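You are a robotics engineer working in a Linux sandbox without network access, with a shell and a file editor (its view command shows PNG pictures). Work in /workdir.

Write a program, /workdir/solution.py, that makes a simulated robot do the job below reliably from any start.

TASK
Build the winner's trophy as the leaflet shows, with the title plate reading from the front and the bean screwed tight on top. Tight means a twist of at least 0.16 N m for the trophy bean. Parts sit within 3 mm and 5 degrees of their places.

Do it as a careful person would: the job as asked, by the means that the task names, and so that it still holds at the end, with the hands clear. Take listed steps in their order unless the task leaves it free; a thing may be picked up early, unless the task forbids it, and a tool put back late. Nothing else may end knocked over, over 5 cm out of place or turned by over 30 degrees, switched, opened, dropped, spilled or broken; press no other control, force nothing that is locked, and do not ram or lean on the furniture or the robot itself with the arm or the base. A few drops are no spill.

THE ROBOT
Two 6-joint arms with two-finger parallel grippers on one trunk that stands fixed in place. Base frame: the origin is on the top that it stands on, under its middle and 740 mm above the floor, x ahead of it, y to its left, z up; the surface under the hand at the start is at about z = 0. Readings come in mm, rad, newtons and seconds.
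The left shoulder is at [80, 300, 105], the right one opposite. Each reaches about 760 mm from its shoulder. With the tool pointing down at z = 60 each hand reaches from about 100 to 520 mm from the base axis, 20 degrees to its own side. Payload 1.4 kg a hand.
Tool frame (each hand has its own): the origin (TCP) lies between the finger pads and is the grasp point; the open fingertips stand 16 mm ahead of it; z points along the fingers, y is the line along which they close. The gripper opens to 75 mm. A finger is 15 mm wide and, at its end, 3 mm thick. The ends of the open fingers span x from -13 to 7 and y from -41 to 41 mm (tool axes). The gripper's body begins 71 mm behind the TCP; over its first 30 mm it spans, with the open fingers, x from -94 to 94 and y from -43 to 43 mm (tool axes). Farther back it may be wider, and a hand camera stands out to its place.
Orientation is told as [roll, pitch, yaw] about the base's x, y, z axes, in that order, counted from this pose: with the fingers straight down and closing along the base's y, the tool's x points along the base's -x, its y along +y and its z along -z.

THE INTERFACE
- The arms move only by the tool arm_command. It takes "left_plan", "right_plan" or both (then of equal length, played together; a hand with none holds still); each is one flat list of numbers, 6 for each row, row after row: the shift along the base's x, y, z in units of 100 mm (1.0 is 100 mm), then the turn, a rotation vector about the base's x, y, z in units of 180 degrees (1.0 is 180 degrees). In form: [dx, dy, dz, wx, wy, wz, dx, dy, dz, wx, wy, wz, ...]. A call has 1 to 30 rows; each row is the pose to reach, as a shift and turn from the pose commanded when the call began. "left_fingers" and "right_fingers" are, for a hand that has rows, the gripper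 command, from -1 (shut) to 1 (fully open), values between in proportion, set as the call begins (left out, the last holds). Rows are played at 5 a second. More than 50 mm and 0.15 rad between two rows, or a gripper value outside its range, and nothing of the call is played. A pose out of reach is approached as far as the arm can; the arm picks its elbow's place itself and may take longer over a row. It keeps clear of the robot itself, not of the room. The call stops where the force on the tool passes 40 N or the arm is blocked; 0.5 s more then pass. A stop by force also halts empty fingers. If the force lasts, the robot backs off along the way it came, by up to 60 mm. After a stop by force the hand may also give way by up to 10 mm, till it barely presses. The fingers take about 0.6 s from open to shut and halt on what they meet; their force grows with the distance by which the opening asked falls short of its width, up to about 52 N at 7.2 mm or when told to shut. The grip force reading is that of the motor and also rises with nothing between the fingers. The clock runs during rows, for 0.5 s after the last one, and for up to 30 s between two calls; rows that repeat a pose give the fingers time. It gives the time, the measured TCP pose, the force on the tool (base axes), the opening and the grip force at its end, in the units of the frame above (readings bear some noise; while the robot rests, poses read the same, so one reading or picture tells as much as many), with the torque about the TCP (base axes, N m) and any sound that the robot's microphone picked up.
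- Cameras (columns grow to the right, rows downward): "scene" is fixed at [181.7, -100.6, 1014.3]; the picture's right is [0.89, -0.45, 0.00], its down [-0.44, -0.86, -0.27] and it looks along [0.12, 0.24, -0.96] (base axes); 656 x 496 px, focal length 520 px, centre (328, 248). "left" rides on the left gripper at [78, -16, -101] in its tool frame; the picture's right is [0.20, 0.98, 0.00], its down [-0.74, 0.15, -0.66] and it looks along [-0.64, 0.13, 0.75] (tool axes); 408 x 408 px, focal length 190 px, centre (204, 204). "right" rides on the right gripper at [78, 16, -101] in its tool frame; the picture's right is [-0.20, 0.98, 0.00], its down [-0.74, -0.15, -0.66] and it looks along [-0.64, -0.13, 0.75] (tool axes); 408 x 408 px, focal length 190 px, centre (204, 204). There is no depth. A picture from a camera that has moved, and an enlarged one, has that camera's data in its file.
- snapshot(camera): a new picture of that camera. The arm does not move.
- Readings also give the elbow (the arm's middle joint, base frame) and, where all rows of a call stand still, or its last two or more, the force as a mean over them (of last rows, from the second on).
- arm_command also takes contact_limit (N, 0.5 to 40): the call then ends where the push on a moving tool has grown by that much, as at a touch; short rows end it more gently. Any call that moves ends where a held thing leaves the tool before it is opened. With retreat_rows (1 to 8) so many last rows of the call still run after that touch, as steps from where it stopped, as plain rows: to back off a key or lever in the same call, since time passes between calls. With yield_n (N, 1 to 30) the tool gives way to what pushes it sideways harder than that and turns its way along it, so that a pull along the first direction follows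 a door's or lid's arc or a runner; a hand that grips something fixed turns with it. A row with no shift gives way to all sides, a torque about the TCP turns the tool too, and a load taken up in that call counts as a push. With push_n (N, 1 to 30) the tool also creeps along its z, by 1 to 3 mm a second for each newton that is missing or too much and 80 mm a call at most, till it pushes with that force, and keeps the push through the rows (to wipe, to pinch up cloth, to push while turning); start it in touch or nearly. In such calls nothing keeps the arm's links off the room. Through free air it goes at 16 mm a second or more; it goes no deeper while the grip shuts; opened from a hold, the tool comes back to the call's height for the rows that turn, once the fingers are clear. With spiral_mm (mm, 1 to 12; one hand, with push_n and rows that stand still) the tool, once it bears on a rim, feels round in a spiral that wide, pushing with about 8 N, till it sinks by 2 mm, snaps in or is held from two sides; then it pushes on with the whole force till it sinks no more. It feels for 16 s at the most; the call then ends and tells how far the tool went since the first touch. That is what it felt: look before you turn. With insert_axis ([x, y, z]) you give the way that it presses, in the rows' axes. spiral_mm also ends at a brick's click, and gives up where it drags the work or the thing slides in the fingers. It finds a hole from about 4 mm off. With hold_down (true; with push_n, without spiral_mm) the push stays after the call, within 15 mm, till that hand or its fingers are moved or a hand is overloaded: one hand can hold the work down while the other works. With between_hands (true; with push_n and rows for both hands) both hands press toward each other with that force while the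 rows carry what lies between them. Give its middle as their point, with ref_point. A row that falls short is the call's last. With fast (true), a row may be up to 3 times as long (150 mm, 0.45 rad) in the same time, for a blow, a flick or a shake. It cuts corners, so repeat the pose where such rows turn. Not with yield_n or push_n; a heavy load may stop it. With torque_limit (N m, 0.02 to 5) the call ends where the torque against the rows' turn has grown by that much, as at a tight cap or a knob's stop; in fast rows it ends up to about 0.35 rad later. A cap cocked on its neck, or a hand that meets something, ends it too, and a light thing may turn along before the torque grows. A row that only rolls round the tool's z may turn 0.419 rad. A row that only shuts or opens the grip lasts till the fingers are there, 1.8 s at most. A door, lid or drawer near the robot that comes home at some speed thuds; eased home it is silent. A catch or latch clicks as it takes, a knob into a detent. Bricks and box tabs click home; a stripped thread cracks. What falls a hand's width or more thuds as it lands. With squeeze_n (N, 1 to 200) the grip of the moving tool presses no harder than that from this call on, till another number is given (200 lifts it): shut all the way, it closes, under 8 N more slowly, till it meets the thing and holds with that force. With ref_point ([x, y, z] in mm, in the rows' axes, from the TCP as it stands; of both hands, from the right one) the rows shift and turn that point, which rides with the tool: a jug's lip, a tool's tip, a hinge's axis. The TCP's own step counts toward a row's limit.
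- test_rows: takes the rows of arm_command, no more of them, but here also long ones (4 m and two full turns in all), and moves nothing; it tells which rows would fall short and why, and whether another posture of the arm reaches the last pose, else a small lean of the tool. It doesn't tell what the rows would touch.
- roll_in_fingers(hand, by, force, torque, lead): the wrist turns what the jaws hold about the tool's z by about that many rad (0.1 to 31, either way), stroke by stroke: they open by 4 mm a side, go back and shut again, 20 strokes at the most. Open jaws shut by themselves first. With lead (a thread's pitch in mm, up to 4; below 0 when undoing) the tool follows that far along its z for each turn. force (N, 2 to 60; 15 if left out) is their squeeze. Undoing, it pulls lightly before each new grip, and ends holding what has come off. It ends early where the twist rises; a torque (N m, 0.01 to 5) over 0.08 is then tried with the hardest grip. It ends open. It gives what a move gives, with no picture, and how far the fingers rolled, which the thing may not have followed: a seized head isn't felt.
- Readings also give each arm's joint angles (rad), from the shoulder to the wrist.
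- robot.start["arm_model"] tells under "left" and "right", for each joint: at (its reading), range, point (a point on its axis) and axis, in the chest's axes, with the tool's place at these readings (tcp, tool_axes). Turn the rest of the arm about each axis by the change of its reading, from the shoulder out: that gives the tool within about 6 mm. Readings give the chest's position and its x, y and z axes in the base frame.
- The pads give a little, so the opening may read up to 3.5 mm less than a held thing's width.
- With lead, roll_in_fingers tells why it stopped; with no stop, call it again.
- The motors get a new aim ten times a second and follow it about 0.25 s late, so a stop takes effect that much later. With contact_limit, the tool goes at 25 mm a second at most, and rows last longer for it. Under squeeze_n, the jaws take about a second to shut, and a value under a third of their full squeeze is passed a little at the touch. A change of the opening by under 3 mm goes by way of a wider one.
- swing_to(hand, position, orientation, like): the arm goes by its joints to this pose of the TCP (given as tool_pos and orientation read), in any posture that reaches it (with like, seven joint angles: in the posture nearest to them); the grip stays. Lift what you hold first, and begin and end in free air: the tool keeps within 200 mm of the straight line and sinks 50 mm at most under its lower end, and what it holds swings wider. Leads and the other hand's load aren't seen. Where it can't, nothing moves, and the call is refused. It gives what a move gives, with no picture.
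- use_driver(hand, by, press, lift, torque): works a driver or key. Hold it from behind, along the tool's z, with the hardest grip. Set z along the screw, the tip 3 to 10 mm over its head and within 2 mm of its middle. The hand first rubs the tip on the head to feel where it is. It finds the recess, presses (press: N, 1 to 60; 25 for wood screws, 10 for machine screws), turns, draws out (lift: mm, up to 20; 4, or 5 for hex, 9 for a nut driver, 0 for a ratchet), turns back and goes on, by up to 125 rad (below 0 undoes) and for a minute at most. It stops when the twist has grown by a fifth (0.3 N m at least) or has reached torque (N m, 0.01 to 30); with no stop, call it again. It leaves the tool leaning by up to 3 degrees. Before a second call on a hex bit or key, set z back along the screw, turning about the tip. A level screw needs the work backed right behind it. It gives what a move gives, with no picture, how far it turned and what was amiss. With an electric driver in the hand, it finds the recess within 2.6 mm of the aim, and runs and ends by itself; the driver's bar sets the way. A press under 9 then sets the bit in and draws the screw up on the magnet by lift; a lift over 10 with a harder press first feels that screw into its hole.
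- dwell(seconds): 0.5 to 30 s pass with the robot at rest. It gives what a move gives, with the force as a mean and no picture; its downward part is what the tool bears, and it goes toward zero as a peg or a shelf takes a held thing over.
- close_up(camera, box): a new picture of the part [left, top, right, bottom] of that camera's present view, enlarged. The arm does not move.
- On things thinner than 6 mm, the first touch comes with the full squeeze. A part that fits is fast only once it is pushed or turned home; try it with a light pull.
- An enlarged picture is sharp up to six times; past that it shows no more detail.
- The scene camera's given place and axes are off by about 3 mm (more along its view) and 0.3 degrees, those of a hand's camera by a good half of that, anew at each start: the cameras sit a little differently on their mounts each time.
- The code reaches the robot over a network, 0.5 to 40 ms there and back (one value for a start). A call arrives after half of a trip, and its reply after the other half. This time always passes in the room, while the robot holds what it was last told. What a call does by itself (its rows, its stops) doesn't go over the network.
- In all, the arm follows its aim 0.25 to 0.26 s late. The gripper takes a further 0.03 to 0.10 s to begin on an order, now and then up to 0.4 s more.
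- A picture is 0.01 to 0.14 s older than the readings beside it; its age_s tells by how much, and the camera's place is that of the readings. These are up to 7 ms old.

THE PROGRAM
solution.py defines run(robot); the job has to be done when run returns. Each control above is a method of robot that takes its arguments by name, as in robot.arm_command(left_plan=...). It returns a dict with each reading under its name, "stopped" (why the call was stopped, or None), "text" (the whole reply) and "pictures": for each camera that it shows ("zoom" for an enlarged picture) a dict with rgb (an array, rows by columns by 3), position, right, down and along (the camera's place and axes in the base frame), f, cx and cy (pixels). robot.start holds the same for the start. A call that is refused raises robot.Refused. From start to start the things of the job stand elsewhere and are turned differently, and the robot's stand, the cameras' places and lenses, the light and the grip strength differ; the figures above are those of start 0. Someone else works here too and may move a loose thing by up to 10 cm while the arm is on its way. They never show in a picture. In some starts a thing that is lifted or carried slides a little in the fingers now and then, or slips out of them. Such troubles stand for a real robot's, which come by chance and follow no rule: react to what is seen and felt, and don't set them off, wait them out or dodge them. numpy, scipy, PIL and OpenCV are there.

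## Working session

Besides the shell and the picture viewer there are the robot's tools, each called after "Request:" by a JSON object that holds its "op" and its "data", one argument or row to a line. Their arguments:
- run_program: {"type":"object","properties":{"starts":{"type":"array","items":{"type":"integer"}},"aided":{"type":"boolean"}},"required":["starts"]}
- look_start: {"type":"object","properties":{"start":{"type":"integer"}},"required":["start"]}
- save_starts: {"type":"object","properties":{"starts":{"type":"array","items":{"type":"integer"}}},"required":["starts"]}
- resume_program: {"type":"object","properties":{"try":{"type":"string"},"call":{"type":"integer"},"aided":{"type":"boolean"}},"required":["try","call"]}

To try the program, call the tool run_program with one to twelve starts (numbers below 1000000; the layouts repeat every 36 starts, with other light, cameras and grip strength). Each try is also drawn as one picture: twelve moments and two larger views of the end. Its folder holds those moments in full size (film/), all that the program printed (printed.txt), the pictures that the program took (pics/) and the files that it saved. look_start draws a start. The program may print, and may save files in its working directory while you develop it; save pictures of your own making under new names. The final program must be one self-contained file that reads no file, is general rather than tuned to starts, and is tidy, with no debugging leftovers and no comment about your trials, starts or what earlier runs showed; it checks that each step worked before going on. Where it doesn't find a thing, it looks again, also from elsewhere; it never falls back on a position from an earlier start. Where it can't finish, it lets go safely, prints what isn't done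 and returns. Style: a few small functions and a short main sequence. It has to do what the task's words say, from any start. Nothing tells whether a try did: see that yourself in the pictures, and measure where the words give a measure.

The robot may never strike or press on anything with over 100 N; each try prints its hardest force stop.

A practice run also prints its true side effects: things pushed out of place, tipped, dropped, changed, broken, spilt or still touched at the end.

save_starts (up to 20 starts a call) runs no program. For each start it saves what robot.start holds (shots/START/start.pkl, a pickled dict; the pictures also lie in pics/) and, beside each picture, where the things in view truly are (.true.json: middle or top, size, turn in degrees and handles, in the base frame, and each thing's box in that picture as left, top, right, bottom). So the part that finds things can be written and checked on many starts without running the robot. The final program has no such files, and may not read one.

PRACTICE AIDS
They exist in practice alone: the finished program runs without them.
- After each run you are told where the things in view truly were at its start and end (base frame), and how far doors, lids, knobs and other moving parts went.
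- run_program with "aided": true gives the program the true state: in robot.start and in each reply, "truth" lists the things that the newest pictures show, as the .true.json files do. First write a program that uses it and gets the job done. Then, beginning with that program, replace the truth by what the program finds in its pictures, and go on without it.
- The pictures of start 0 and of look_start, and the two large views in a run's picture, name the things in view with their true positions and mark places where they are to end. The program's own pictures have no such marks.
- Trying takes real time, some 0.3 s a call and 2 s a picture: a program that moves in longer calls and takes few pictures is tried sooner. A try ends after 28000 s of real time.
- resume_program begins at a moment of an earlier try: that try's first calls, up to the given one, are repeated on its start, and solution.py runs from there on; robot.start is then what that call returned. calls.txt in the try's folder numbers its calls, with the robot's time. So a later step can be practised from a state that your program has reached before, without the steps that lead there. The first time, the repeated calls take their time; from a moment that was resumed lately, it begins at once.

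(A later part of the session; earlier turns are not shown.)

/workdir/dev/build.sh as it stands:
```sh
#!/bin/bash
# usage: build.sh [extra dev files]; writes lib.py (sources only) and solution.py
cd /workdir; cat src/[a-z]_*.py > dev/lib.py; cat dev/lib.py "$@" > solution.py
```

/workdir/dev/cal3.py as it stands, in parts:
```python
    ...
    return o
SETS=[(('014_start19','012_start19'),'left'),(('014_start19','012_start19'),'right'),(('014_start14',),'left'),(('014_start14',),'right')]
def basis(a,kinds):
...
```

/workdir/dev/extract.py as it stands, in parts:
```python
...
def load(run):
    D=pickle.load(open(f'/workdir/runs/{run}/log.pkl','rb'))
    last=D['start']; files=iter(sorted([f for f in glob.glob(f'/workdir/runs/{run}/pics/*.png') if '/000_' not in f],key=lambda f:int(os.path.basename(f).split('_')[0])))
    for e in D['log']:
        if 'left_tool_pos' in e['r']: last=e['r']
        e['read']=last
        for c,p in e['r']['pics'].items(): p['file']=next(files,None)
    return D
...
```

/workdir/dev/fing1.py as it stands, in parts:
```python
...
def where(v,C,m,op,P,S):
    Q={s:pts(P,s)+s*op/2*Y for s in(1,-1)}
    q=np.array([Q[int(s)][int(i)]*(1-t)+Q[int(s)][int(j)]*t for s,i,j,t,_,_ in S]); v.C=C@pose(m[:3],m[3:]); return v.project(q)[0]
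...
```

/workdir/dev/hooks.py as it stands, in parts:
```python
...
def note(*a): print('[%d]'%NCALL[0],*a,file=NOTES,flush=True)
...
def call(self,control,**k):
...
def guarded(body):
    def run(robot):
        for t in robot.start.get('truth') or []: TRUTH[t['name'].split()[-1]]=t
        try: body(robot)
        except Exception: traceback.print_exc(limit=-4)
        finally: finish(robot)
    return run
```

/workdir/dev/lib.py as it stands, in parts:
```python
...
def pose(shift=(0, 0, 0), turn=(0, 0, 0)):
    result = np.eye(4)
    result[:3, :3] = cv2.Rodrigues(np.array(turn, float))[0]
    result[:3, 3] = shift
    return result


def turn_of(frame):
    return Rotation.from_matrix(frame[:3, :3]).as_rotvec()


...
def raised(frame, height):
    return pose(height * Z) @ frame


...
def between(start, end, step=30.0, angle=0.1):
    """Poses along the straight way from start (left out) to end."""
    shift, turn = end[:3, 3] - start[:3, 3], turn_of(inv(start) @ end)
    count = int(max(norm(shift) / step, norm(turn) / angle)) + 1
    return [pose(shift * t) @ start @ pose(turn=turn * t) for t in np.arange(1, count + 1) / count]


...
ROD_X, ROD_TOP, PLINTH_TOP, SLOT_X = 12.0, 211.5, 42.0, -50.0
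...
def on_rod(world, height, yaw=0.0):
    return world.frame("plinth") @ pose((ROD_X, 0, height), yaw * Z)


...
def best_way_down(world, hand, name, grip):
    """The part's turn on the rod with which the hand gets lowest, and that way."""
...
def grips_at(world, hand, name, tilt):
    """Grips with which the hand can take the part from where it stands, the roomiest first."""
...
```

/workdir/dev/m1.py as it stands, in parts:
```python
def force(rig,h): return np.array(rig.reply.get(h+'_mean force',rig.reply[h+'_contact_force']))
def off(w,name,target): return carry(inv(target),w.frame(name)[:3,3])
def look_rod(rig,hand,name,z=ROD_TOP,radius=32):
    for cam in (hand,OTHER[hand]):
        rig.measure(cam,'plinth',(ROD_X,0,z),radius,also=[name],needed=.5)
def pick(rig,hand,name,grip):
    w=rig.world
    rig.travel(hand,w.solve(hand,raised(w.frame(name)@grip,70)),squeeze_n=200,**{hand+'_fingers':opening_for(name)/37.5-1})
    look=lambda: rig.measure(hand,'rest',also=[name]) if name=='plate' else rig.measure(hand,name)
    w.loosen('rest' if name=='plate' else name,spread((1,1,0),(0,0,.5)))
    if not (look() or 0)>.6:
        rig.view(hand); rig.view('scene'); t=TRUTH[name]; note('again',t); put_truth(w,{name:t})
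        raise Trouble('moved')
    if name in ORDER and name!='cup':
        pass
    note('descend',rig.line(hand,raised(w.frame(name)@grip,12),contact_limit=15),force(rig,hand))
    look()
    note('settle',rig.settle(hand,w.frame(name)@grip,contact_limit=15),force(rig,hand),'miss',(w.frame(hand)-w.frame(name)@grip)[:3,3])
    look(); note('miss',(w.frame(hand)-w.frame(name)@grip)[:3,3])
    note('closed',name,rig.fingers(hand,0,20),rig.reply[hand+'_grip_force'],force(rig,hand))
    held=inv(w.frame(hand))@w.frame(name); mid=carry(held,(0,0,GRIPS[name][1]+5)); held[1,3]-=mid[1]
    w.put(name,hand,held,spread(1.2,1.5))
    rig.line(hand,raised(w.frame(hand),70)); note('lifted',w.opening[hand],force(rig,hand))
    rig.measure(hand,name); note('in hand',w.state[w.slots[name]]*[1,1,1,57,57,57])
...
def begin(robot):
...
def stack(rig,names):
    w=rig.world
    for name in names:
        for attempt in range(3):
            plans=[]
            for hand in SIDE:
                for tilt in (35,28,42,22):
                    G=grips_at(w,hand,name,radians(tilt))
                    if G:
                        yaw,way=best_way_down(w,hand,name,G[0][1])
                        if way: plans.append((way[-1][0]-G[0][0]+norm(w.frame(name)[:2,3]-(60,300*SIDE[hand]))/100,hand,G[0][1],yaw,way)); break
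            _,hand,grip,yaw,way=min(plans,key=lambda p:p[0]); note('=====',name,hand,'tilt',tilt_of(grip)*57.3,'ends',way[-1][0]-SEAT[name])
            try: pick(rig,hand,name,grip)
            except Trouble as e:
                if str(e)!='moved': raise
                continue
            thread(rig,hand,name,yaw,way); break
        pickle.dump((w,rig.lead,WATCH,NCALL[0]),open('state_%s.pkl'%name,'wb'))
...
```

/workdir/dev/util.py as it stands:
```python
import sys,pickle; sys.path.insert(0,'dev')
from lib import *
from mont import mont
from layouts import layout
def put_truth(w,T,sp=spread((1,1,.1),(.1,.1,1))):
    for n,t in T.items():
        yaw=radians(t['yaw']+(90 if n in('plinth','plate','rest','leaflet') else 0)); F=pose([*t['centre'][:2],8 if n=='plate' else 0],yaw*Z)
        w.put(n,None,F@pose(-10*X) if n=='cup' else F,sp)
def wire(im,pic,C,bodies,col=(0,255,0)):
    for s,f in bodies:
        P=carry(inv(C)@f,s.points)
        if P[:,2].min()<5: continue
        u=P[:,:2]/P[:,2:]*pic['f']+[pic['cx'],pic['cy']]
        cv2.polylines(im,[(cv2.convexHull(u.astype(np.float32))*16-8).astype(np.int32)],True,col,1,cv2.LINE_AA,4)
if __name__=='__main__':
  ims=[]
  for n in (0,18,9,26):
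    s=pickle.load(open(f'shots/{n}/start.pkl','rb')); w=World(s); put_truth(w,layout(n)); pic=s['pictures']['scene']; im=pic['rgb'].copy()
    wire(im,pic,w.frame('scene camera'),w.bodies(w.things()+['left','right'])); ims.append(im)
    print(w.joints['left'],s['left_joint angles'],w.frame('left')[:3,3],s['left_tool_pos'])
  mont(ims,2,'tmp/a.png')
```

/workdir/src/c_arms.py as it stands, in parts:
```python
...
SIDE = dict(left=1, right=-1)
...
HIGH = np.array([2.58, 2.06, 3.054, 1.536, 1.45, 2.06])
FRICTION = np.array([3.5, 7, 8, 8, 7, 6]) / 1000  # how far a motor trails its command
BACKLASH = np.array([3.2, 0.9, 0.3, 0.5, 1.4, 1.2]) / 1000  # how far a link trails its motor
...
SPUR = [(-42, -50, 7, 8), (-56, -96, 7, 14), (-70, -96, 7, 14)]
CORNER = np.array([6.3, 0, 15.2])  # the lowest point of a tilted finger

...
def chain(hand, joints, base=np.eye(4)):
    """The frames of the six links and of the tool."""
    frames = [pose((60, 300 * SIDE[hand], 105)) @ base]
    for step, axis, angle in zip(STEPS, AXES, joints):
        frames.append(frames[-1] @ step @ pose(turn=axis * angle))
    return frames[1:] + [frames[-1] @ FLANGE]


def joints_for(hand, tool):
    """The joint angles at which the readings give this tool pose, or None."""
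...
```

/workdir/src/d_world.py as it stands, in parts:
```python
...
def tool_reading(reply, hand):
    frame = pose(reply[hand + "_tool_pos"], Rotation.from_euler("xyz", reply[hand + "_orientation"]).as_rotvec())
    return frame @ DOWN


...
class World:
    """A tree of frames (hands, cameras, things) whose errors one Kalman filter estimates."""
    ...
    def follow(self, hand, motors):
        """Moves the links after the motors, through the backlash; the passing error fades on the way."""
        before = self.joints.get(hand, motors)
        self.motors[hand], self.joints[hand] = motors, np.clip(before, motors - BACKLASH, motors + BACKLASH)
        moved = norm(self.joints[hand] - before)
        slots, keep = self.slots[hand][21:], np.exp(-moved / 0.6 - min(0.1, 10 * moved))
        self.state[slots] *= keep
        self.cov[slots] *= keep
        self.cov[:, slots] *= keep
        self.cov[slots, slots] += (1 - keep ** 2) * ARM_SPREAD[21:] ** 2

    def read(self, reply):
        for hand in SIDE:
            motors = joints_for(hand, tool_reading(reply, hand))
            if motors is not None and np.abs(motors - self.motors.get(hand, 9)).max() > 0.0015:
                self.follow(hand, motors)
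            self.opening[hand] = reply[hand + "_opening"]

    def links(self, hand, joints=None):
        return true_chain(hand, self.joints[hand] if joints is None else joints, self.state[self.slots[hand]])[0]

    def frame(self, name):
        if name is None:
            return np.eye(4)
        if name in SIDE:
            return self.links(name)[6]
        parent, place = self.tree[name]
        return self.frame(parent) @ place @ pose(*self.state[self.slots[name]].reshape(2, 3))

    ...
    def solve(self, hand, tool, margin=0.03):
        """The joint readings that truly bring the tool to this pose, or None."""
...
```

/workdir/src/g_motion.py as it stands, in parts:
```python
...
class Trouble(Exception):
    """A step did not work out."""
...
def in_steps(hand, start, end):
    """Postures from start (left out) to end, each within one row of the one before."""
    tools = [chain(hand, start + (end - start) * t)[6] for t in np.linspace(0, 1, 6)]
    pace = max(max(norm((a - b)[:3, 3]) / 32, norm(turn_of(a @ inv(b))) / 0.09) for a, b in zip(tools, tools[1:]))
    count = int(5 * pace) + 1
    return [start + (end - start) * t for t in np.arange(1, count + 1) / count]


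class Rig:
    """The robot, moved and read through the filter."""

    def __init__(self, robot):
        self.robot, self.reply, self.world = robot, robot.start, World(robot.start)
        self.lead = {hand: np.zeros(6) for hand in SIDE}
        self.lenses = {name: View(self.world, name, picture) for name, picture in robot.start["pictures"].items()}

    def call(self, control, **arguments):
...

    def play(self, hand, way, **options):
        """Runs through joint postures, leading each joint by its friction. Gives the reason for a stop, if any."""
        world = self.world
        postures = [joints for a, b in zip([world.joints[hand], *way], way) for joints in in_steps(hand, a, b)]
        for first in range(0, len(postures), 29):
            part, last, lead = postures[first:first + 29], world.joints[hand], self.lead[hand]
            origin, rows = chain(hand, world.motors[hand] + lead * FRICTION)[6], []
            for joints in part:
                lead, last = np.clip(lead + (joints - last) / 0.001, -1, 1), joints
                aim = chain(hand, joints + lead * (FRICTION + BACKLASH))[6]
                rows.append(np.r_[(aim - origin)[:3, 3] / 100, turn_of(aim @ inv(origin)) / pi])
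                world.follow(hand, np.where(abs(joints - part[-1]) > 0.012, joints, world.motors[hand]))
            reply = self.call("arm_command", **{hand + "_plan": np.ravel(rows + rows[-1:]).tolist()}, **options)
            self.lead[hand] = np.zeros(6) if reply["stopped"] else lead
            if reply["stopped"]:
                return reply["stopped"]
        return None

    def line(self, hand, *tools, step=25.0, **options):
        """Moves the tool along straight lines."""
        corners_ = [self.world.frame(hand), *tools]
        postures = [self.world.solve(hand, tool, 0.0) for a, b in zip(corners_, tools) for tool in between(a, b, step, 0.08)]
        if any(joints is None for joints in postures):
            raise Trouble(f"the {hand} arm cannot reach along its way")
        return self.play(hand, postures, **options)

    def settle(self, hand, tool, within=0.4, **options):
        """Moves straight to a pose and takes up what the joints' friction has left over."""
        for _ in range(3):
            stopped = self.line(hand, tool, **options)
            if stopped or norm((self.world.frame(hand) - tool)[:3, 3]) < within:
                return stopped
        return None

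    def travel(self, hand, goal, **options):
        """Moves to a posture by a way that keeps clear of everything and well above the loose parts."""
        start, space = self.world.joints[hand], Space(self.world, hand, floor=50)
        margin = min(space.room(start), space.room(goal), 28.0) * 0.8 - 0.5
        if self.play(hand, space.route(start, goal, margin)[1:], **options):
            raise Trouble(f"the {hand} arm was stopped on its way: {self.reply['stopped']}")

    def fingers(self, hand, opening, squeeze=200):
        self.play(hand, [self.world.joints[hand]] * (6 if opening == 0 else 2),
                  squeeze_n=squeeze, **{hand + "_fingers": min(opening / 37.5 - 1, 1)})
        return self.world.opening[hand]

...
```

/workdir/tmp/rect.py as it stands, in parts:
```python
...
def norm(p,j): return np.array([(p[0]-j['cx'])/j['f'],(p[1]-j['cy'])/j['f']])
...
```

```bash
cd /workdir; python - <<'E'
import sys; sys.path.insert(0,'dev')
from extract import *
for run in ('016_start4','014_start14'):
  D=load(run)
  for h in SIDE:
    d=[]
    for e in D['log']:
        r=e['r']
        if h+'_plan' in e['args']:
            a=np.delete(r[h+'_joint angles'],2); a[4]=pi/2-a[4]; d.append(joints_for(h,tool_reading(r,h))-a)
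    print(run,h,np.mean(d,0)*1e3,np.std(d,0)*1e3)
s=open('src/d_world.py').read()
s=s.replace('''            motors = joints_for(hand, tool_reading(reply, hand))
            if motors is not None and np.abs(motors - self.motors.get(hand, 9)).max() > 0.0015:
                self.follow(hand, motors)
''','''            swing, shoulder, _, elbow, pitch, sway, roll = reply[hand + "_joint angles"]
            self.follow(hand, np.array([swing, shoulder, elbow, pitch, pi / 2 - sway, roll]))
''')
s=s.replace("min(0.1, 10 * moved))","min(0.05, 5 * moved))")
open('src/d_world.py','w').write(s)
s=open('src/c_arms.py').read()
s=s.replace("[3.5, 7, 8, 8, 7, 6]","[3.3, 10, 7.5, 8, 8.5, 4.5]").replace("CORNER = np.array([6.3, 0, 15.2])","CORNER = np.array([7.0, 0, 16.0])")
open('src/c_arms.py','w').write(s)
s=open('src/g_motion.py').read()
i=s.index('    def play('); j=s.index('    def line(')
s=s[:i]+'''    def play(self, hand, way, touching=False, **options):
        """Runs through joint postures, leading each joint by its friction. Gives the reason for a stop, if any.

        The joints are soft: where a move may touch something, aiming past it makes a gentle push.
        """
        world, drive = self.world, self.drives[hand]
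        last = drive.aim if touching else world.joints[hand]
        postures = [joints for a, b in zip([last, *way], way) for joints in in_steps(hand, a, b)]
        for first in range(0, len(postures), 29):
            part, origin, start, rows = postures[first:first + 29], drive.command, last, []
            for joints in part:
                change = np.where(abs(part[-1] - start) + abs(joints - start) > 0.004, joints - last, 0)
                drive.lead, last = np.clip(drive.lead + change / 0.0015, -1, 1), joints
                drive.command = chain(hand, joints + drive.sag + drive.lead * (FRICTION + BACKLASH))[6]
                rows.append(np.r_[(drive.command - origin)[:3, 3] / 100, turn_of(drive.command @ inv(origin)) / pi])
                world.follow(hand, np.where(abs(joints - part[-1]) > 0.012, joints, world.motors[hand]))
            reply = self.call("arm_command", **{hand + "_plan": np.ravel(rows + rows[-1:]).tolist()}, **options)
            drive.aim = last
            if reply["stopped"]:
                self.drives[hand] = Drive(world, hand)
                return reply["stopped"]
            if not touching:
                drive.sag += (last + drive.lead * BACKLASH - world.motors[hand]) * min(0.35 + 3 * norm(last - start), 0.8)
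        return None

'''+s[j:]
s=s.replace('''class Rig:''','''class Drive:
    """What an arm was last told, which way its joints were going, and how far they hang under their commands."""

    def __init__(self, world, hand):
        self.aim, self.command = world.joints[hand], chain(hand, world.motors[hand])[6]
        self.lead, self.sag = np.zeros(6), np.zeros(6)


class Rig:''')
s=s.replace("        self.lead = {hand: np.zeros(6) for hand in SIDE}\n","        self.drives = {hand: Drive(self.world, hand) for hand in SIDE}\n")
s=s.replace('''    def line(self, hand, *tools, step=25.0, **options):
        """Moves the tool along straight lines."""
        corners_ = [self.world.frame(hand), *tools]
        postures = [self.world.solve(hand, tool, 0.0) for a, b in zip(corners_, tools) for tool in between(a, b, step, 0.08)]
        if any(joints is None for joints in postures):
            raise Trouble(f"the {hand} arm cannot reach along its way")
        return self.play(hand, postures, **options)
''','''    def line(self, hand, *tools, step=25.0, touching=False, **options):
        """Moves the tool along straight lines."""
        starts = [self.world.links(hand, self.drives[hand].aim if touching else None)[6], *tools]
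        postures = [self.world.solve(hand, tool, 0.0) for a, b in zip(starts, tools) for tool in between(a, b, step, 0.08)]
        if any(joints is None for joints in postures):
            raise Trouble(f"the {hand} arm cannot reach along its way")
        return self.play(hand, postures, touching, **options)
''')
s=s.replace('''        self.play(hand, [self.world.joints[hand]] * (6 if opening == 0 else 2),
''','''        self.play(hand, [self.drives[hand].aim] * (6 if opening == 0 else 2), touching=True,
''')
open('src/g_motion.py','w').write(s)
s=open('dev/m1.py').read()
s=s.replace("12),contact_limit=15)","12),step=15)").replace("rig.settle(hand,w.frame(name)@grip,contact_limit=15)","rig.line(hand,w.frame(name)@grip,step=3,touching=True)")
s=s.replace("raised(w.frame(hand),70));","raised(w.frame(hand),70),touching=True);")
open('dev/m1.py','w').write(s)
E
cat > dev/e8.py <<'E'
def body(robot):
    rig=begin(robot); w=rig.world; rng=np.random.default_rng(0); name='foot' if TRUTH['plinth']['centre'][1]>0 else 'column'; hand='right' if name=='foot' else 'left'
    grip=grips_at(w,hand,name,radians(35))[0][1]; yaw,way=best_way_down(w,hand,name,grip); pick(rig,hand,name,grip)
    grip=lambda: inv(w.frame(name))@w.frame(hand); at=lambda z,d=(0,0,0): pose(d)@on_rod(w,ROD_TOP+z,yaw)@grip()
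    rig.travel(hand,w.solve(hand,at(20))); look_rod(rig,hand,name); o=lambda: off(w,name,on_rod(w,ROD_TOP))
    for k,r in enumerate([0,0,0,1,1,2,2,2,3,3,3,4,4,4]):
        a=rng.uniform(0,7); d=r*np.array([np.cos(a),np.sin(a),0])
        rig.line(hand,at(18,d),touching=True); rig.line(hand,at(4,d),step=2.5); note('TRY',r,d,'hover',o()-d)
        if k<3 or k%3==0: look_rod(rig,hand,name); note('TRY seen',o()-d)
        rig.line(hand,at(-4,d),step=1.5,touching=True); note('TRY -4',o(),force(rig,hand))
        rig.line(hand,at(-18,d),step=2.5,touching=True); note('TRY -18',o(),force(rig,hand))
        if o()[2]>-6:
            look_rod(rig,hand,name); note('TRY stuck seen',o(),w.state[w.slots[name]]*[1,1,1,57,57,57],TRUTH[name]['centre'],TRUTH['plinth']['centre'])
            if k%2:
                ts=np.linspace(0,4*pi,24); rig.line(hand,*[at(-18,d+min(t,6,(4*pi-t)*2)*np.array([np.cos(t),np.sin(t),0])) for t in ts],touching=True); note('TRY wiggle',o(),force(rig,hand))
            else:
                r=rig.call('arm_command',**{hand+'_plan':[0]*12},push_n=6,spiral_mm=5,insert_axis=[0,0,-1]); note('TRY spiral',o(),force(rig,hand),r['time'],r['text'][:400].replace('\n',' | ')); rig.drives[hand]=Drive(w,hand)
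        if o()[2]<-6: rig.line(hand,at(-12),at(3),step=6,touching=True)
    note('TRY',TRUTH[name],TRUTH['plinth'])
run=guarded(body)
E
dev/build.sh dev/hooks.py dev/m1.py dev/e8.py
```

```text
016_start4 left [-1351.08     0.1     -0.18     0.36  -228.75  1616.53] [ 727.16    1.06    1.16    1.16  114.36 1011.29]
016_start4 right [-0.06 -0.   -0.6   0.21  0.23  0.03] [0.53 1.23 2.01 1.77 0.99 0.93]
014_start14 left [-1497.52     0.      -0.25     0.23    71.79   -24.51] [1060.07    0.94    1.19    1.05  795.64 1568.83]
014_start14 right [-0.09  0.06 -0.27  0.18  0.22 -0.11] [0.85 0.94 1.04 1.04 1.15 1.11]
```

Request:
{"op": "run_program", "data": {
  "starts": [4,28],
  "aided": true
}}

```text
start 4: the program ran to its end; ended at 10 s after 10 calls; force stops 0; side effects: none; picture: runs/018_start4/film.png
truly, at the start (base frame, mm): title plate middle [368.0, 276.0, 26.0], turned -95.0 degrees; trophy foot middle [474.0, -68.0, 9.0], turned 172.0 degrees; trophy column middle [300.0, 223.0, 17.0], turned -68.0 degrees; trophy collar middle [379.0, -88.0, 6.0], turned 57.0 degrees; trophy stem middle [421.0, 87.0, 10.0], turned 166.0 degrees; trophy saucer middle [354.0, -346.0, 10.0], turned -143.0 degrees; trophy cup middle [502.0, 201.0, 19.0], turned -106.0 degrees; trophy lid middle [260.0, -143.0, 9.0], turned -75.0 degrees; trophy bean middle [409.0, -247.0, 29.0], turned -104.0 degrees; plate rest middle [368.0, 276.0, 9.0], turned -95.0 degrees; trophy plinth middle [290.0, 50.0, 105.0], turned -90.0 degrees; leaflet middle [663.0, -30.0, 133.0], turned -88.0 degrees
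truly, at the end (base frame, mm): title plate middle [368.0, 276.0, 26.0], turned -95.0 degrees; trophy foot middle [474.0, -68.0, 9.0], turned 172.0 degrees; trophy column middle [300.0, 223.0, 17.0], turned -68.0 degrees; trophy collar middle [379.0, -88.0, 6.0], turned 57.0 degrees; trophy stem middle [421.0, 87.0, 10.0], turned 166.0 degrees; trophy saucer middle [354.0, -346.0, 10.0], turned -143.0 degrees; trophy cup middle [502.0, 201.0, 19.0], turned -106.0 degrees; trophy lid middle [260.0, -143.0, 9.0], turned -75.0 degrees; trophy bean middle [409.0, -247.0, 29.0], turned -104.0 degrees; trophy plinth middle [290.0, 50.0, 105.0], turned -90.0 degrees; plate rest middle [368.0, 276.0, 9.0], turned -95.0 degrees; leaflet middle [663.0, -30.0, 133.0], turned -88.0 degrees
Traceback (most recent call last):
  File "solution.py", line 640, in call
    reply = getattr(self.robot, control)(**arguments)
Refused: row 1 steps farther than a row can; nothing moved

The above exception was the direct cause of the following exception:

Traceback (most recent call last):
  File "solution.py", line 693, in travel
    if self.play(hand, space.route(start, goal, margin)[1:], **options):
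       ~~~~~~~~~^^^^^^^^^^^^^^^^^^^^^^^^^^^^^^^^^^^^^^^^^^^^^^^^^^^^^^^
  File "solution.py", line 664, in play
    reply = self.call("arm_command", **{hand + "_plan": np.ravel(rows + rows[-1:]).tolist()}, **options)
  File "solution.py", line 869, in call
    r=_call(self,control,**k); NCALL[0]+=1
  File "solution.py", line 642, in call
    raise Trouble(f"{control} was refused: {refusal}") from refusal
<run_path>.Trouble: arm_command was refused: row 1 steps farther than a row can; nothing moved

start 28: the program ran to its end; ended at 10 s after 10 calls; force stops 0; side effects: none; picture: runs/018_start28/film.png
truly, at the start (base frame, mm): title plate middle [305.0, 136.0, 26.0], turned -92.0 degrees; trophy foot middle [254.0, -420.0, 9.0], turned -21.0 degrees; trophy column middle [465.0, 46.0, 17.0], turned -124.0 degrees; trophy collar middle [423.0, -218.0, 6.0], turned -66.0 degrees; trophy stem middle [386.0, 353.0, 10.0], turned 150.0 degrees; trophy saucer middle [153.0, -174.0, 10.0], turned 158.0 degrees; trophy cup middle [222.0, 249.0, 19.0], turned 21.0 degrees; trophy lid middle [498.0, -315.0, 9.0], turned 109.0 degrees; trophy bean middle [458.0, -434.0, 29.0], turned 63.0 degrees; plate rest middle [305.0, 136.0, 9.0], turned -92.0 degrees; trophy plinth middle [290.0, -50.0, 105.0], turned -90.0 degrees; leaflet middle [657.0, -47.0, 133.0], turned -90.0 degrees
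truly, at the end (base frame, mm): title plate middle [305.0, 136.0, 26.0], turned -92.0 degrees; trophy foot middle [254.0, -420.0, 9.0], turned -21.0 degrees; trophy column middle [465.0, 46.0, 17.0], turned -124.0 degrees; trophy collar middle [423.0, -218.0, 6.0], turned -66.0 degrees; trophy stem middle [386.0, 353.0, 10.0], turned 150.0 degrees; trophy saucer middle [153.0, -174.0, 10.0], turned 158.0 degrees; trophy cup middle [222.0, 249.0, 19.0], turned 21.0 degrees; trophy lid middle [498.0, -315.0, 9.0], turned 109.0 degrees; trophy bean middle [458.0, -434.0, 29.0], turned 63.0 degrees; trophy plinth middle [290.0, -50.0, 105.0], turned -90.0 degrees; plate rest middle [305.0, 136.0, 9.0], turned -92.0 degrees; leaflet middle [657.0, -47.0, 133.0], turned -90.0 degrees
Traceback (most recent call last):
  File "solution.py", line 640, in call
    reply = getattr(self.robot, control)(**arguments)
Refused: row 1 steps farther than a row can; nothing moved

The above exception was the direct cause of the following exception:

Traceback (most recent call last):
  File "solution.py", line 693, in travel
    if self.play(hand, space.route(start, goal, margin)[1:], **options):
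       ~~~~~~~~~^^^^^^^^^^^^^^^^^^^^^^^^^^^^^^^^^^^^^^^^^^^^^^^^^^^^^^^
  File "solution.py", line 664, in play
    reply = self.call("arm_command", **{hand + "_plan": np.ravel(rows + rows[-1:]).tolist()}, **options)
  File "solution.py", line 869, in call
    r=_call(self,control,**k); NCALL[0]+=1
  File "solution.py", line 642, in call
    raise Trouble(f"{control} was refused: {refusal}") from refusal
<run_path>.Trouble: arm_command was refused: row 1 steps farther than a row can; nothing moved
```

```bash
cd /workdir; for n in 4 28; do grep -v " fit " runs/018_start$n/notes.txt | cut -c1-520; done
```

```text
[1] cal 0.9599095578086558 [-0.11 -0.89 -2.07  0.   -0.   -0.  ]
[2] cal 0.9352191305714299 [-0.77  1.68  1.69 -0.   -0.    0.  ]
[1] cal 1.0 [-0.54 -0.16  0.46  0.   -0.   -0.  ]
[2] cal 0.9999999999999991 [-0.7  -1.62 -1.38  0.   -0.    0.  ]
```

```bash
cd /workdir; python - <<'E'
s=open('src/d_world.py').read()
s=s.replace("np.array([swing, shoulder, elbow, pitch, pi / 2 - sway, roll]))","np.array([-side * swing, shoulder, elbow, pitch, side * (sway - pi / 2), -side * roll]))")
s=s.replace('''        for hand in SIDE:
            swing,''','''        for hand, side in SIDE.items():
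            swing,''')
open('src/d_world.py','w').write(s)
E
dev/build.sh dev/hooks.py dev/m1.py dev/e8.py; python - <<'E'
import sys; sys.path.insert(0,'dev')
from extract import *
for run in ('016_start4','014_start14','014_start19'):
  D=load(run); w=World(D['start'])
  for h in SIDE:
    d=[]
    for e in D['log']:
        r=e['r']
        if h+'_plan' in e['args']: w.read(r); d.append(joints_for(h,tool_reading(r,h))-w.motors[h])
    print(run,h,np.mean(d,0)*1e3,np.std(d,0)*1e3)
E
```

```text
016_start4 left [-0.12  0.1  -0.18  0.36  0.4  -0.13] [1.03 1.06 1.16 1.16 1.28 1.14]
016_start4 right [-0.06 -0.   -0.6   0.21  0.23  0.03] [0.53 1.23 2.01 1.77 0.99 0.93]
014_start14 left [-0.06  0.   -0.25  0.23  0.03 -0.03] [0.73 0.94 1.19 1.05 0.95 1.04]
014_start14 right [-0.09  0.06 -0.27  0.18  0.22 -0.11] [0.85 0.94 1.04 1.04 1.15 1.11]
014_start19 left [-0.1   0.04 -0.04  0.15 -0.04 -0.09] [0.76 1.04 1.35 1.27 1.04 1.21]
014_start19 right [ 0.01 -0.07 -0.02  0.08 -0.01 -0.06] [0.87 1.16 1.61 1.31 0.86 1.22]
```

Request:
{"op": "run_program", "data": {
  "starts": [4,28],
  "aided": true
}}

```text
start 4: the program ran to its end; ended at 193 s after 123 calls; force stops 0; side effects: trophy foot on the floor; picture: runs/019_start4/film.png
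truly, at the start (base frame, mm): title plate middle [368.0, 276.0, 26.0], turned -95.0 degrees; trophy foot middle [474.0, -68.0, 9.0], turned 172.0 degrees; trophy column middle [300.0, 223.0, 17.0], turned -68.0 degrees; trophy collar middle [379.0, -88.0, 6.0], turned 57.0 degrees; trophy stem middle [421.0, 87.0, 10.0], turned 166.0 degrees; trophy saucer middle [354.0, -346.0, 10.0], turned -143.0 degrees; trophy cup middle [502.0, 201.0, 19.0], turned -106.0 degrees; trophy lid middle [260.0, -143.0, 9.0], turned -75.0 degrees; trophy bean middle [409.0, -247.0, 29.0], turned -104.0 degrees; plate rest middle [368.0, 276.0, 9.0], turned -95.0 degrees; trophy plinth middle [290.0, 50.0, 105.0], turned -90.0 degrees; leaflet middle [663.0, -30.0, 133.0], turned -88.0 degrees
truly, at the end (base frame, mm): title plate middle [368.0, 276.0, 26.0], turned -95.0 degrees; trophy column middle [309.0, 322.0, 17.0], turned 74.0 degrees; trophy stem middle [421.0, 87.0, 10.0], turned 166.0 degrees; trophy saucer middle [354.0, -346.0, 10.0], turned -143.0 degrees; trophy cup middle [502.0, 201.0, 19.0], turned -106.0 degrees; trophy lid middle [260.0, -143.0, 9.0], turned -75.0 degrees; trophy bean middle [409.0, -247.0, 29.0], turned -104.0 degrees; trophy plinth middle [290.0, 50.0, 105.0], turned -90.0 degrees; plate rest middle [368.0, 276.0, 9.0], turned -95.0 degrees; leaflet middle [663.0, -30.0, 133.0], turned -88.0 degrees

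start 28: the program ran to its end; ended at 225 s after 136 calls; force stops 0; side effects: trophy column is still touched; picture: runs/019_start28/film.png
truly, at the start (base frame, mm): title plate middle [305.0, 136.0, 26.0], turned -92.0 degrees; trophy foot middle [254.0, -420.0, 9.0], turned -21.0 degrees; trophy column middle [465.0, 46.0, 17.0], turned -124.0 degrees; trophy collar middle [423.0, -218.0, 6.0], turned -66.0 degrees; trophy stem middle [386.0, 353.0, 10.0], turned 150.0 degrees; trophy saucer middle [153.0, -174.0, 10.0], turned 158.0 degrees; trophy cup middle [222.0, 249.0, 19.0], turned 21.0 degrees; trophy lid middle [498.0, -315.0, 9.0], turned 109.0 degrees; trophy bean middle [458.0, -434.0, 29.0], turned 63.0 degrees; plate rest middle [305.0, 136.0, 9.0], turned -92.0 degrees; trophy plinth middle [290.0, -50.0, 105.0], turned -90.0 degrees; leaflet middle [657.0, -47.0, 133.0], turned -90.0 degrees
truly, at the end (base frame, mm): title plate middle [305.0, 136.0, 26.0], turned -92.0 degrees; trophy foot middle [254.0, -420.0, 9.0], turned -21.0 degrees; trophy column middle [313.0, -54.0, 229.0], turned -139.0 degrees; trophy collar middle [423.0, -218.0, 6.0], turned -66.0 degrees; trophy stem middle [386.0, 353.0, 10.0], turned 150.0 degrees; trophy saucer middle [153.0, -174.0, 10.0], turned 158.0 degrees; trophy cup middle [222.0, 249.0, 19.0], turned 21.0 degrees; trophy lid middle [498.0, -315.0, 9.0], turned 109.0 degrees; trophy bean middle [458.0, -434.0, 29.0], turned 63.0 degrees; trophy plinth middle [290.0, -50.0, 105.0], turned -90.0 degrees; plate rest middle [305.0, 136.0, 9.0], turned -92.0 degrees; leaflet middle [657.0, -47.0, 133.0], turned -90.0 degrees
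```

```bash
cd /workdir; for n in 4 28; do grep -v " fit " runs/019_start$n/notes.txt | cut -c1-520; done
```

```text
[1] cal 0.959909557808655 [-0.11 -0.89 -2.07  0.   -0.   -0.  ]
[2] cal 0.9352213484102236 [-0.77  1.68  1.69 -0.   -0.    0.  ]
[19] descend None [ 0.3 -0.2  1.6]
[21] settle None [-2.  -2.5  2. ] miss [-1.02  1.06 -0.24]
[22] miss [-0.89  0.8  -0.36]
[23] closed foot 55.1 16.5 [-1.06 -0.75  1.67]
[24] lifted 55.1 [ 0.5 -1.3 -2.9]
[25] in hand [-0.27  0.14  0.54 -0.07  0.21  0.33]
[30] TRY 0 [-0. -0.  0.] hover [-0.34 -0.71  1.14]
[32] TRY seen [ 0.   -1.61  1.49]
[33] TRY -4 [ 0.7  -0.24 -4.1 ] [2.2 3.4 3.2]
[34] TRY -18 [  0.85  -0.02 -19.15] [1.5 4.6 2.3]
[37] TRY 0 [-0.  0.  0.] hover [ 1.21 -0.01  2.23]
[39] TRY seen [0.53 0.05 2.08]
[40] TRY -4 [ 0.46 -0.29 -3.08] [1.7 3.6 2.6]
[41] TRY -18 [ -0.2   -0.18 -18.18] [3.5 4.5 1.3]
[44] TRY 0 [0. 0. 0.] hover [0.04 0.42 5.23]
[46] TRY seen [-0.15  0.1   4.69]
[47] TRY -4 [-0.31 -0.26 -5.14] [3.5 2.9 1.9]
[48] TRY -18 [ -0.35  -0.58 -17.63] [2.8 3.2 2.6]
[51] TRY 1 [0.99 0.12 0.  ] hover [-0.26 -0.05  3.2 ]
[53] TRY seen [ 0.34 -0.8   2.93]
[54] TRY -4 [ 1.57 -0.09 -1.69] [2.5 4.6 3.1]
[55] TRY -18 [  0.11  -0.8  -12.6 ] [1.1 2.5 2.1]
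[58] TRY 1 [ 0.83 -0.56  0.  ] hover [ 0.39 -0.26  4.62]
[59] TRY -4 [ 1.33 -1.4  -1.18] [1.8 2.  2.2]
[60] TRY -18 [ 1.69 -0.85 -2.89] [0.2 2.8 5.2]
[62] TRY stuck seen [ 1.   -0.11 -2.93] [ 0.46  0.64  0.93 -0.06 -0.03  0.81] [303.0, 50.0, 217.0] [290.0, 50.0, 105.0]
[63] TRY spiral [  1.96  -1.38 -95.05] [2.46 5.53 3.36] 87.5 time: 87.5 | left_tool_pos: [220.3, 140.7, 282.5] | left_orientation: [0.042, -0.997, -0.838] | left_contact_force: [0.4, -0.9, 0.4] | left_mean force: [0.02, -0.23, 0.66] | left_moment: [-0.02, 0.07, -0.02] | left_opening: 75.1 | left_grip_force: 0.0 | left_joint angles: [0.787, -0.731, 0.0, 1.915, 0.96, 1.571, -0.028] | left_elbow: [-49.9, 410.9, 301.9] | right_tool_pos: [303.9, 53.3, 140.7] | right_orientation: [-0.
[66] TRY 2 [1.99 0.21 0.  ] hover [ 3.05 -3.28  2.52]
[67] TRY -4 [ 5.14 -0.49  0.34] [3.9 4.5 4.1]
[68] TRY -18 [ 6.12  0.92 -0.23] [1.9 2.2 6.4]
[70] TRY stuck seen [6.43 0.26 0.09] [ 0.43  0.67  0.94  0.1  -0.13  0.86] [308.0, 50.0, 220.0] [290.0, 50.0, 105.0]
[71] TRY wiggle [9.05 5.15 0.09] [0.4 1.3 4.6]
[73] TRY 2 [-0.9  -1.79  0.  ] hover [ 1.43 -1.31  3.32]
[75] TRY seen [ 0.49 -0.99  2.44]
[76] TRY -4 [ 0.06 -1.03 -1.56] [2.4 3.4 2.5]
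[77] TRY -18 [  0.29  -0.62 -16.06] [2.4 4.3 2.5]
[80] TRY 2 [ 0.77 -1.85  0.  ] hover [ 1.14 -0.38  4.14]
[81] TRY -4 [ 2.68 -1.15 -0.06] [2.4 2.1 4.5]
[82] TRY -18 [ 1.58 -1.05 -9.35] [0.1 1.8 1.8]
[85] TRY 3 [-2.36 -1.85  0.  ] hover [-0.36 -0.3   3.47]
[86] TRY -4 [-2.31 -0.05  0.17] [1.4 3.8 3. ]
[87] TRY -18 [ -0.84   0.48 -14.99] [2.7 2.4 2.4]
[90] TRY 3 [2.9  0.78 0.  ] hover [0.68 0.04 4.06]
[92] TRY seen [ 1.03 -0.9   3.22]
[93] TRY -4 [ 3.19  1.02 -1.09] [3.1 3.7 2.8]
[94] TRY -18 [ 2.09  1.31 -1.39] [ 1.2 -0.2  5.1]
[96] TRY stuck seen [ 1.68  0.95 -2.5 ] [ 0.58  0.52  2.19  0.47 -1.48  0.72] [304.0, 51.0, 218.0] [290.0, 50.0, 105.0]
[97] TRY wiggle [  0.05  -0.46 -17.15] [-2.6 -4.1 -3.1]
[100] TRY 3 [ 2.52 -1.62  0.  ] hover [-0.03 -0.27  4.95]
[101] TRY -4 [ 3.95 -1.38  0.54] [2.9 2.2 4.4]
[102] TRY -18 [ 5.02  0.2  -0.12] [1.2 1.8 4.3]
[104] TRY stuck seen [ 5.45 -0.92 -0.29] [ 0.71  0.59  2.31  0.57 -1.74  0.72] [308.0, 49.0, 220.0] [290.0, 50.0, 105.0]
[105] STOPPED stopped in row 2 (right hand): the held thing left the tool; the commanded pose is now the measured one
[105] !! heard thud
[105] TRY spiral [  8.57   0.22 -42.09] [1.73 2.24 7.52] 163.5 time: 163.5 | left_tool_pos: [220.6, 140.8, 282.1] | left_orientation: [0.045, -0.997, -0.84] | left_contact_force: [-0.3, -1.0, -0.3] | left_mean force: [0.11, -0.13, 0.3] | left_moment: [0.0, -0.02, -0.03] | left_opening: 75.1 | left_grip_force: 0.0 | left_joint angles: [0.787, -0.731, 0.0, 1.915, 0.96, 1.571, -0.028] | left_elbow: [-50.3, 410.9, 302.0] | right_tool_pos: [309.1, 53.9, 193.7] | right_orientation: [-0.
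[106] !! heard thud, thud
[108] TRY 4 [4.   0.08 0.  ] hover [-0.51  0.74  4.82]
[109] TRY -4 [ 4.26  1.83 -1.64] [2.7 4.3 3.9]
[110] TRY -18 [ 6.78  4.7  -8.22] [1.6 4.4 4.7]
[113] TRY 4 [ 3.84 -1.11  0.  ] hover [ 0.08 -0.06  3.32]
[115] TRY seen [ 0.23 -0.18  3.32]
[116] TRY -4 [ 4.67 -0.45 -0.86] [0.4 3.  3.7]
[117] TRY -18 [ 7.26  2.87 -7.9 ] [0.3 1.1 1.3]
[120] TRY 4 [3.89 0.93 0.  ] hover [-0.46  0.49  5.9 ]
[121] TRY -4 [ 4.58  1.9  -2.46] [2.3 4.  3.5]
[122] TRY -18 [ 6.94  5.24 -8.33] [1.3 4.  5.1]
[123] TRY {'name': 'trophy foot', 'centre': [656.0, 1890.0, -731.0], 'size': [56.0, 56.0, 18.0], 'yaw': 85.0, 'tilt': 180, 'foot_top_z': [-740.0, -722.0]} {'name': 'trophy plinth', 'centre': [290.0, 50.0, 105.0], 'size': [116.0, 130.0, 211.0], 'yaw': -90.0, 'tilt': 0, 'foot_top_z': [0.0, 211.0]}
[1] cal 0.9999999999999996 [-0.54 -0.16  0.46  0.   -0.   -0.  ]
[2] cal 0.9999999999999998 [-0.7  -1.62 -1.38  0.   -0.    0.  ]
[19] descend None [ 0.5 -0.3  2.1]
[21] settle None [ 1.1 -0.2  1.6] miss [ 1.46  0.32 -0.48]
[22] miss [ 1.62  0.18 -0.11]
[23] closed column 32.5 16.2 [-0.56  0.06  1.29]
[24] lifted 32.5 [-0.2 -0.4 -1.4]
[25] in hand [-0.09  0.31  0.57  0.18  0.15 -0.01]
[30] TRY 0 [-0. -0.  0.] hover [-2.28  1.24 -0.62]
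[32] TRY seen [-1.65  1.31 -0.75]
[33] TRY -4 [-0.86  0.17 -4.01] [ 1.6 -3.5  3.7]
[34] TRY -18 [ -0.59  -0.41 -17.99] [ 1.3 -3.7  2.4]
[37] TRY 0 [-0.  0.  0.] hover [1.26 1.44 3.83]
[39] TRY seen [1.33 2.08 3.79]
[40] TRY -4 [ 2.09  0.78 -1.63] [ 1.2 -3.8  4.1]
[41] TRY -18 [ 2.32 -1.19 -3.28] [ 1.3 -4.5  8.7]
[43] TRY stuck seen [ 2.38 -1.01 -3.48] [-0.13  0.13  0.63 -0.04  0.14  0.42] [304.0, -51.0, 225.0] [290.0, -50.0, 105.0]
[44] TRY wiggle [  0.71  -0.32 -16.94] [-0.4 -1.  -1.2]
[47] TRY 0 [0. 0. 0.] hover [0.59 0.06 3.51]
[49] TRY seen [0.7  1.02 3.03]
[50] TRY -4 [ 0.58 -0.66 -3.94] [ 2.6 -3.4  2.4]
[51] TRY -18 [ -0.31  -0.98 -17.68] [ 2.8 -2.6  2.5]
[54] TRY 1 [0.99 0.12 0.  ] hover [0.7  0.29 3.61]
[56] TRY seen [-0.74  1.68  3.27]
[57] TRY -4 [ 1.77  0.3  -2.43] [ 0.9 -3.2  0.7]
[58] TRY -18 [ 2.19 -0.29 -3.51] [ 0.1 -1.8  5.4]
[60] TRY stuck seen [ 1.31 -0.26 -2.56] [-0.26 -1.52  0.96 -5.55  0.5   0.78] [303.0, -50.0, 225.0] [290.0, -50.0, 105.0]
[61] TRY wiggle [ -0.43  -0.04 -18.26] [ 1.7 -3.9  2.4]
[64] TRY 1 [ 0.83 -0.56  0.  ] hover [-1.39  0.25  5.39]
[65] TRY -4 [ 0.21 -0.73 -3.58] [ 1.4 -2.7  2.2]
[66] TRY -18 [  0.38  -0.88 -17.53] [ 2.1 -2.8  2.4]
[69] TRY 2 [1.99 0.21 0.  ] hover [-0.96 -0.51  5.89]
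[70] TRY -4 [ 1.9   0.15 -2.09] [ 1.4 -2.2  3.3]
[71] TRY -18 [ 1.98  0.05 -3.09] [ 0.3 -1.1  5.4]
[73] TRY stuck seen [ 1.3  -0.   -3.69] [-0.29 -1.63  0.97 -5.8   0.55  0.69] [303.0, -50.0, 225.0] [290.0, -50.0, 105.0]
[74] TRY wiggle [  0.34   0.66 -19.43] [ 2.4 -7.1  4.2]
[77] TRY 2 [-0.9  -1.79  0.  ] hover [0.5  0.78 4.89]
[79] TRY seen [0.09 0.9  4.6 ]
[80] TRY -4 [-0.76 -2.21 -1.7 ] [ 0.7 -2.3  5. ]
[81] TRY -18 [-0.62 -2.26 -2.72] [0.1 0.5 4.4]
[83] TRY stuck seen [-0.58 -1.9  -2.63] [-0.38 -2.02  1.02 -6.11  0.7   0.58] [301.0, -52.0, 226.0] [290.0, -50.0, 105.0]
[84] STOPPED stopped in row 2 (left hand): it sank and bears again, or is held from two sides; the commanded pose is now the measured one
[84] TRY spiral [  3.01  -4.54 -12.43] [ 0.85 -0.12  8.76] 123.6 time: 123.6 | left_tool_pos: [294.6, -60.8, 229.5] | left_orientation: [0.042, -0.864, -1.012] | left_contact_force: [0.2, -0.3, 1.0] | left_mean force: [0.85, -0.12, 8.76] | left_moment: [-0.04, -0.04, 0.0] | left_opening: 32.0 | left_grip_force: 16.3 | left_joint angles: [1.011, 0.035, 0.0, 1.576, 0.667, 1.613, -0.002] | left_elbow: [75.9, 274.8, 369.1] | right_tool_pos: [211.0, -131.5, 291.6] | right_orientation: [0
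[87] TRY 2 [ 0.77 -1.85  0.  ] hover [-1.    1.06  1.41]
[88] TRY -4 [ 2.6  -3.48 -2.61] [ 3.  -2.9  3.5]
[89] TRY -18 [  2.45  -3.19 -11.47] [ 1.8 -3.1  4. ]
[92] TRY 3 [-2.36 -1.85  0.  ] hover [-1.5  -0.04  2.93]
[93] TRY -4 [-2.39 -4.24 -0.28] [ 2.6 -3.9  4.2]
[94] TRY -18 [ 0.06 -8.14 -3.08] [ 2.1 -2.3  4.3]
[96] TRY stuck seen [-0.11 -8.31 -3.08] [-0.38 -2.02  1.02 -6.12  0.7   0.58] [301.0, -57.0, 227.0] [290.0, -50.0, 105.0]
[97] STOPPED stopped in row 2 (left hand): it sank and bears again, or is held from two sides; the commanded pose is now the measured one
[97] TRY spiral [  3.42  -4.5  -18.31] [ 2.73 -2.9   8.33] 153.9 time: 153.9 | left_tool_pos: [291.4, -58.5, 223.8] | left_orientation: [0.091, -1.004, -1.018] | left_contact_force: [-0.1, 0.7, 0.5] | left_mean force: [2.73, -2.9, 8.33] | left_moment: [-0.05, -0.05, -0.03] | left_opening: 32.0 | left_grip_force: 17.5 | left_joint angles: [1.038, -0.087, 0.0, 1.812, 0.415, 1.679, 0.012] | left_elbow: [59.1, 302.1, 368.1] | right_tool_pos: [211.0, -131.4, 291.7] | right_orientation: [
[100] TRY 3 [2.9  0.78 0.  ] hover [-1.98  0.58 -0.76]
[102] TRY seen [-2.18  0.4  -0.76]
[103] TRY -4 [ 2.47  0.05 -3.66] [ 2.  -4.   2.8]
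[104] TRY -18 [ 3.58 -1.53 -4.95] [ 0.2 -2.7  6. ]
[106] TRY stuck seen [ 3.13 -1.05 -2.95] [ -0.77  -2.03   3.02 -10.14   1.28   1.76] [305.0, -51.0, 226.0] [290.0, -50.0, 105.0]
[107] TRY wiggle [  0.73  -1.49 -16.87] [ 0.4 -2.8  1. ]
[110] TRY 3 [ 2.52 -1.62  0.  ] hover [-4.22 -0.37  3.63]
[111] TRY -4 [ 1.12 -1.83 -4.11] [ 0.9 -3.2  2.3]
[112] TRY -18 [  0.87  -1.35 -19.42] [ 2.1 -3.   1.4]
[115] TRY 4 [4.   0.08 0.  ] hover [1.68 2.07 2.35]
[116] TRY -4 [ 7.23  1.26 -0.27] [ 1.8 -2.8  3.3]
[117] TRY -18 [ 9.82 -2.64 -0.97] [ 1.  -2.6  4.9]
[119] TRY stuck seen [ 9.37 -0.89  0.41] [ -0.94  -3.06   4.74 -12.38   3.65   1.75] [311.0, -51.0, 228.0] [290.0, -50.0, 105.0]
[120] TRY wiggle [ 9.32 -9.74  1.21] [ 1.8 -2.8  5. ]
[122] TRY 4 [ 3.84 -1.11  0.  ] hover [ 0.42 -0.26  5.24]
[124] TRY seen [0.42 1.22 3.35]
[125] TRY -4 [ 5.09 -2.29 -0.98] [ 2.1 -3.1  2.8]
[126] TRY -18 [ 5.88 -6.02 -0.83] [ 2.1 -1.3  5.3]
[128] TRY stuck seen [ 5.88 -5.57 -0.04] [ -1.1   -3.76   4.2  -13.69   3.54   1.9 ] [307.0, -55.0, 228.0] [290.0, -50.0, 105.0]
[129] STOPPED stopped in row 2 (left hand): it sank and bears again, or is held from two sides; the commanded pose is now the measured one
[129] TRY spiral [ 10.11 -16.7   -3.58] [ 0.43 -1.42  7.94] 211.8 time: 211.8 | left_tool_pos: [301.6, -67.8, 236.9] | left_orientation: [0.04, -1.154, -1.07] | left_contact_force: [0.2, -0.7, -0.7] | left_mean force: [0.43, -1.42, 7.94] | left_moment: [-0.09, -0.08, -0.01] | left_opening: 32.0 | left_grip_force: 17.2 | left_joint angles: [0.977, -0.127, 0.0, 1.908, 0.209, 1.525, -0.038] | left_elbow: [52.0, 311.2, 367.1] | right_tool_pos: [211.0, -131.4, 291.6] | right_orientation: 
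[131] TRY 4 [3.89 0.93 0.  ] hover [-3.56  6.99 -1.31]
[132] TRY -4 [ 1.38  6.74 -0.98] [ 1.3 -0.5  5.5]
[133] TRY -18 [ 4.41  2.4  -2.44] [0.3 0.4 5.9]
[135] TRY stuck seen [ 6.03  3.71 -2.45] [ -1.1   -3.78   4.2  -13.69   3.54   1.9 ] [308.0, -47.0, 230.0] [290.0, -50.0, 105.0]
[136] TRY wiggle [ 8.89 -3.94 -3.35] [0.8 0.1 1.7]
[136] TRY {'name': 'trophy column', 'centre': [313.0, -54.0, 229.0], 'size': [34.0, 32.0, 34.0], 'yaw': -139.0, 'tilt': 68, 'foot_top_z': [203.0, 254.0]} {'name': 'trophy plinth', 'centre': [290.0, -50.0, 105.0], 'size': [116.0, 130.0, 211.0], 'yaw': -90.0, 'tilt': 0, 'foot_top_z': [0.0, 211.0]}
```

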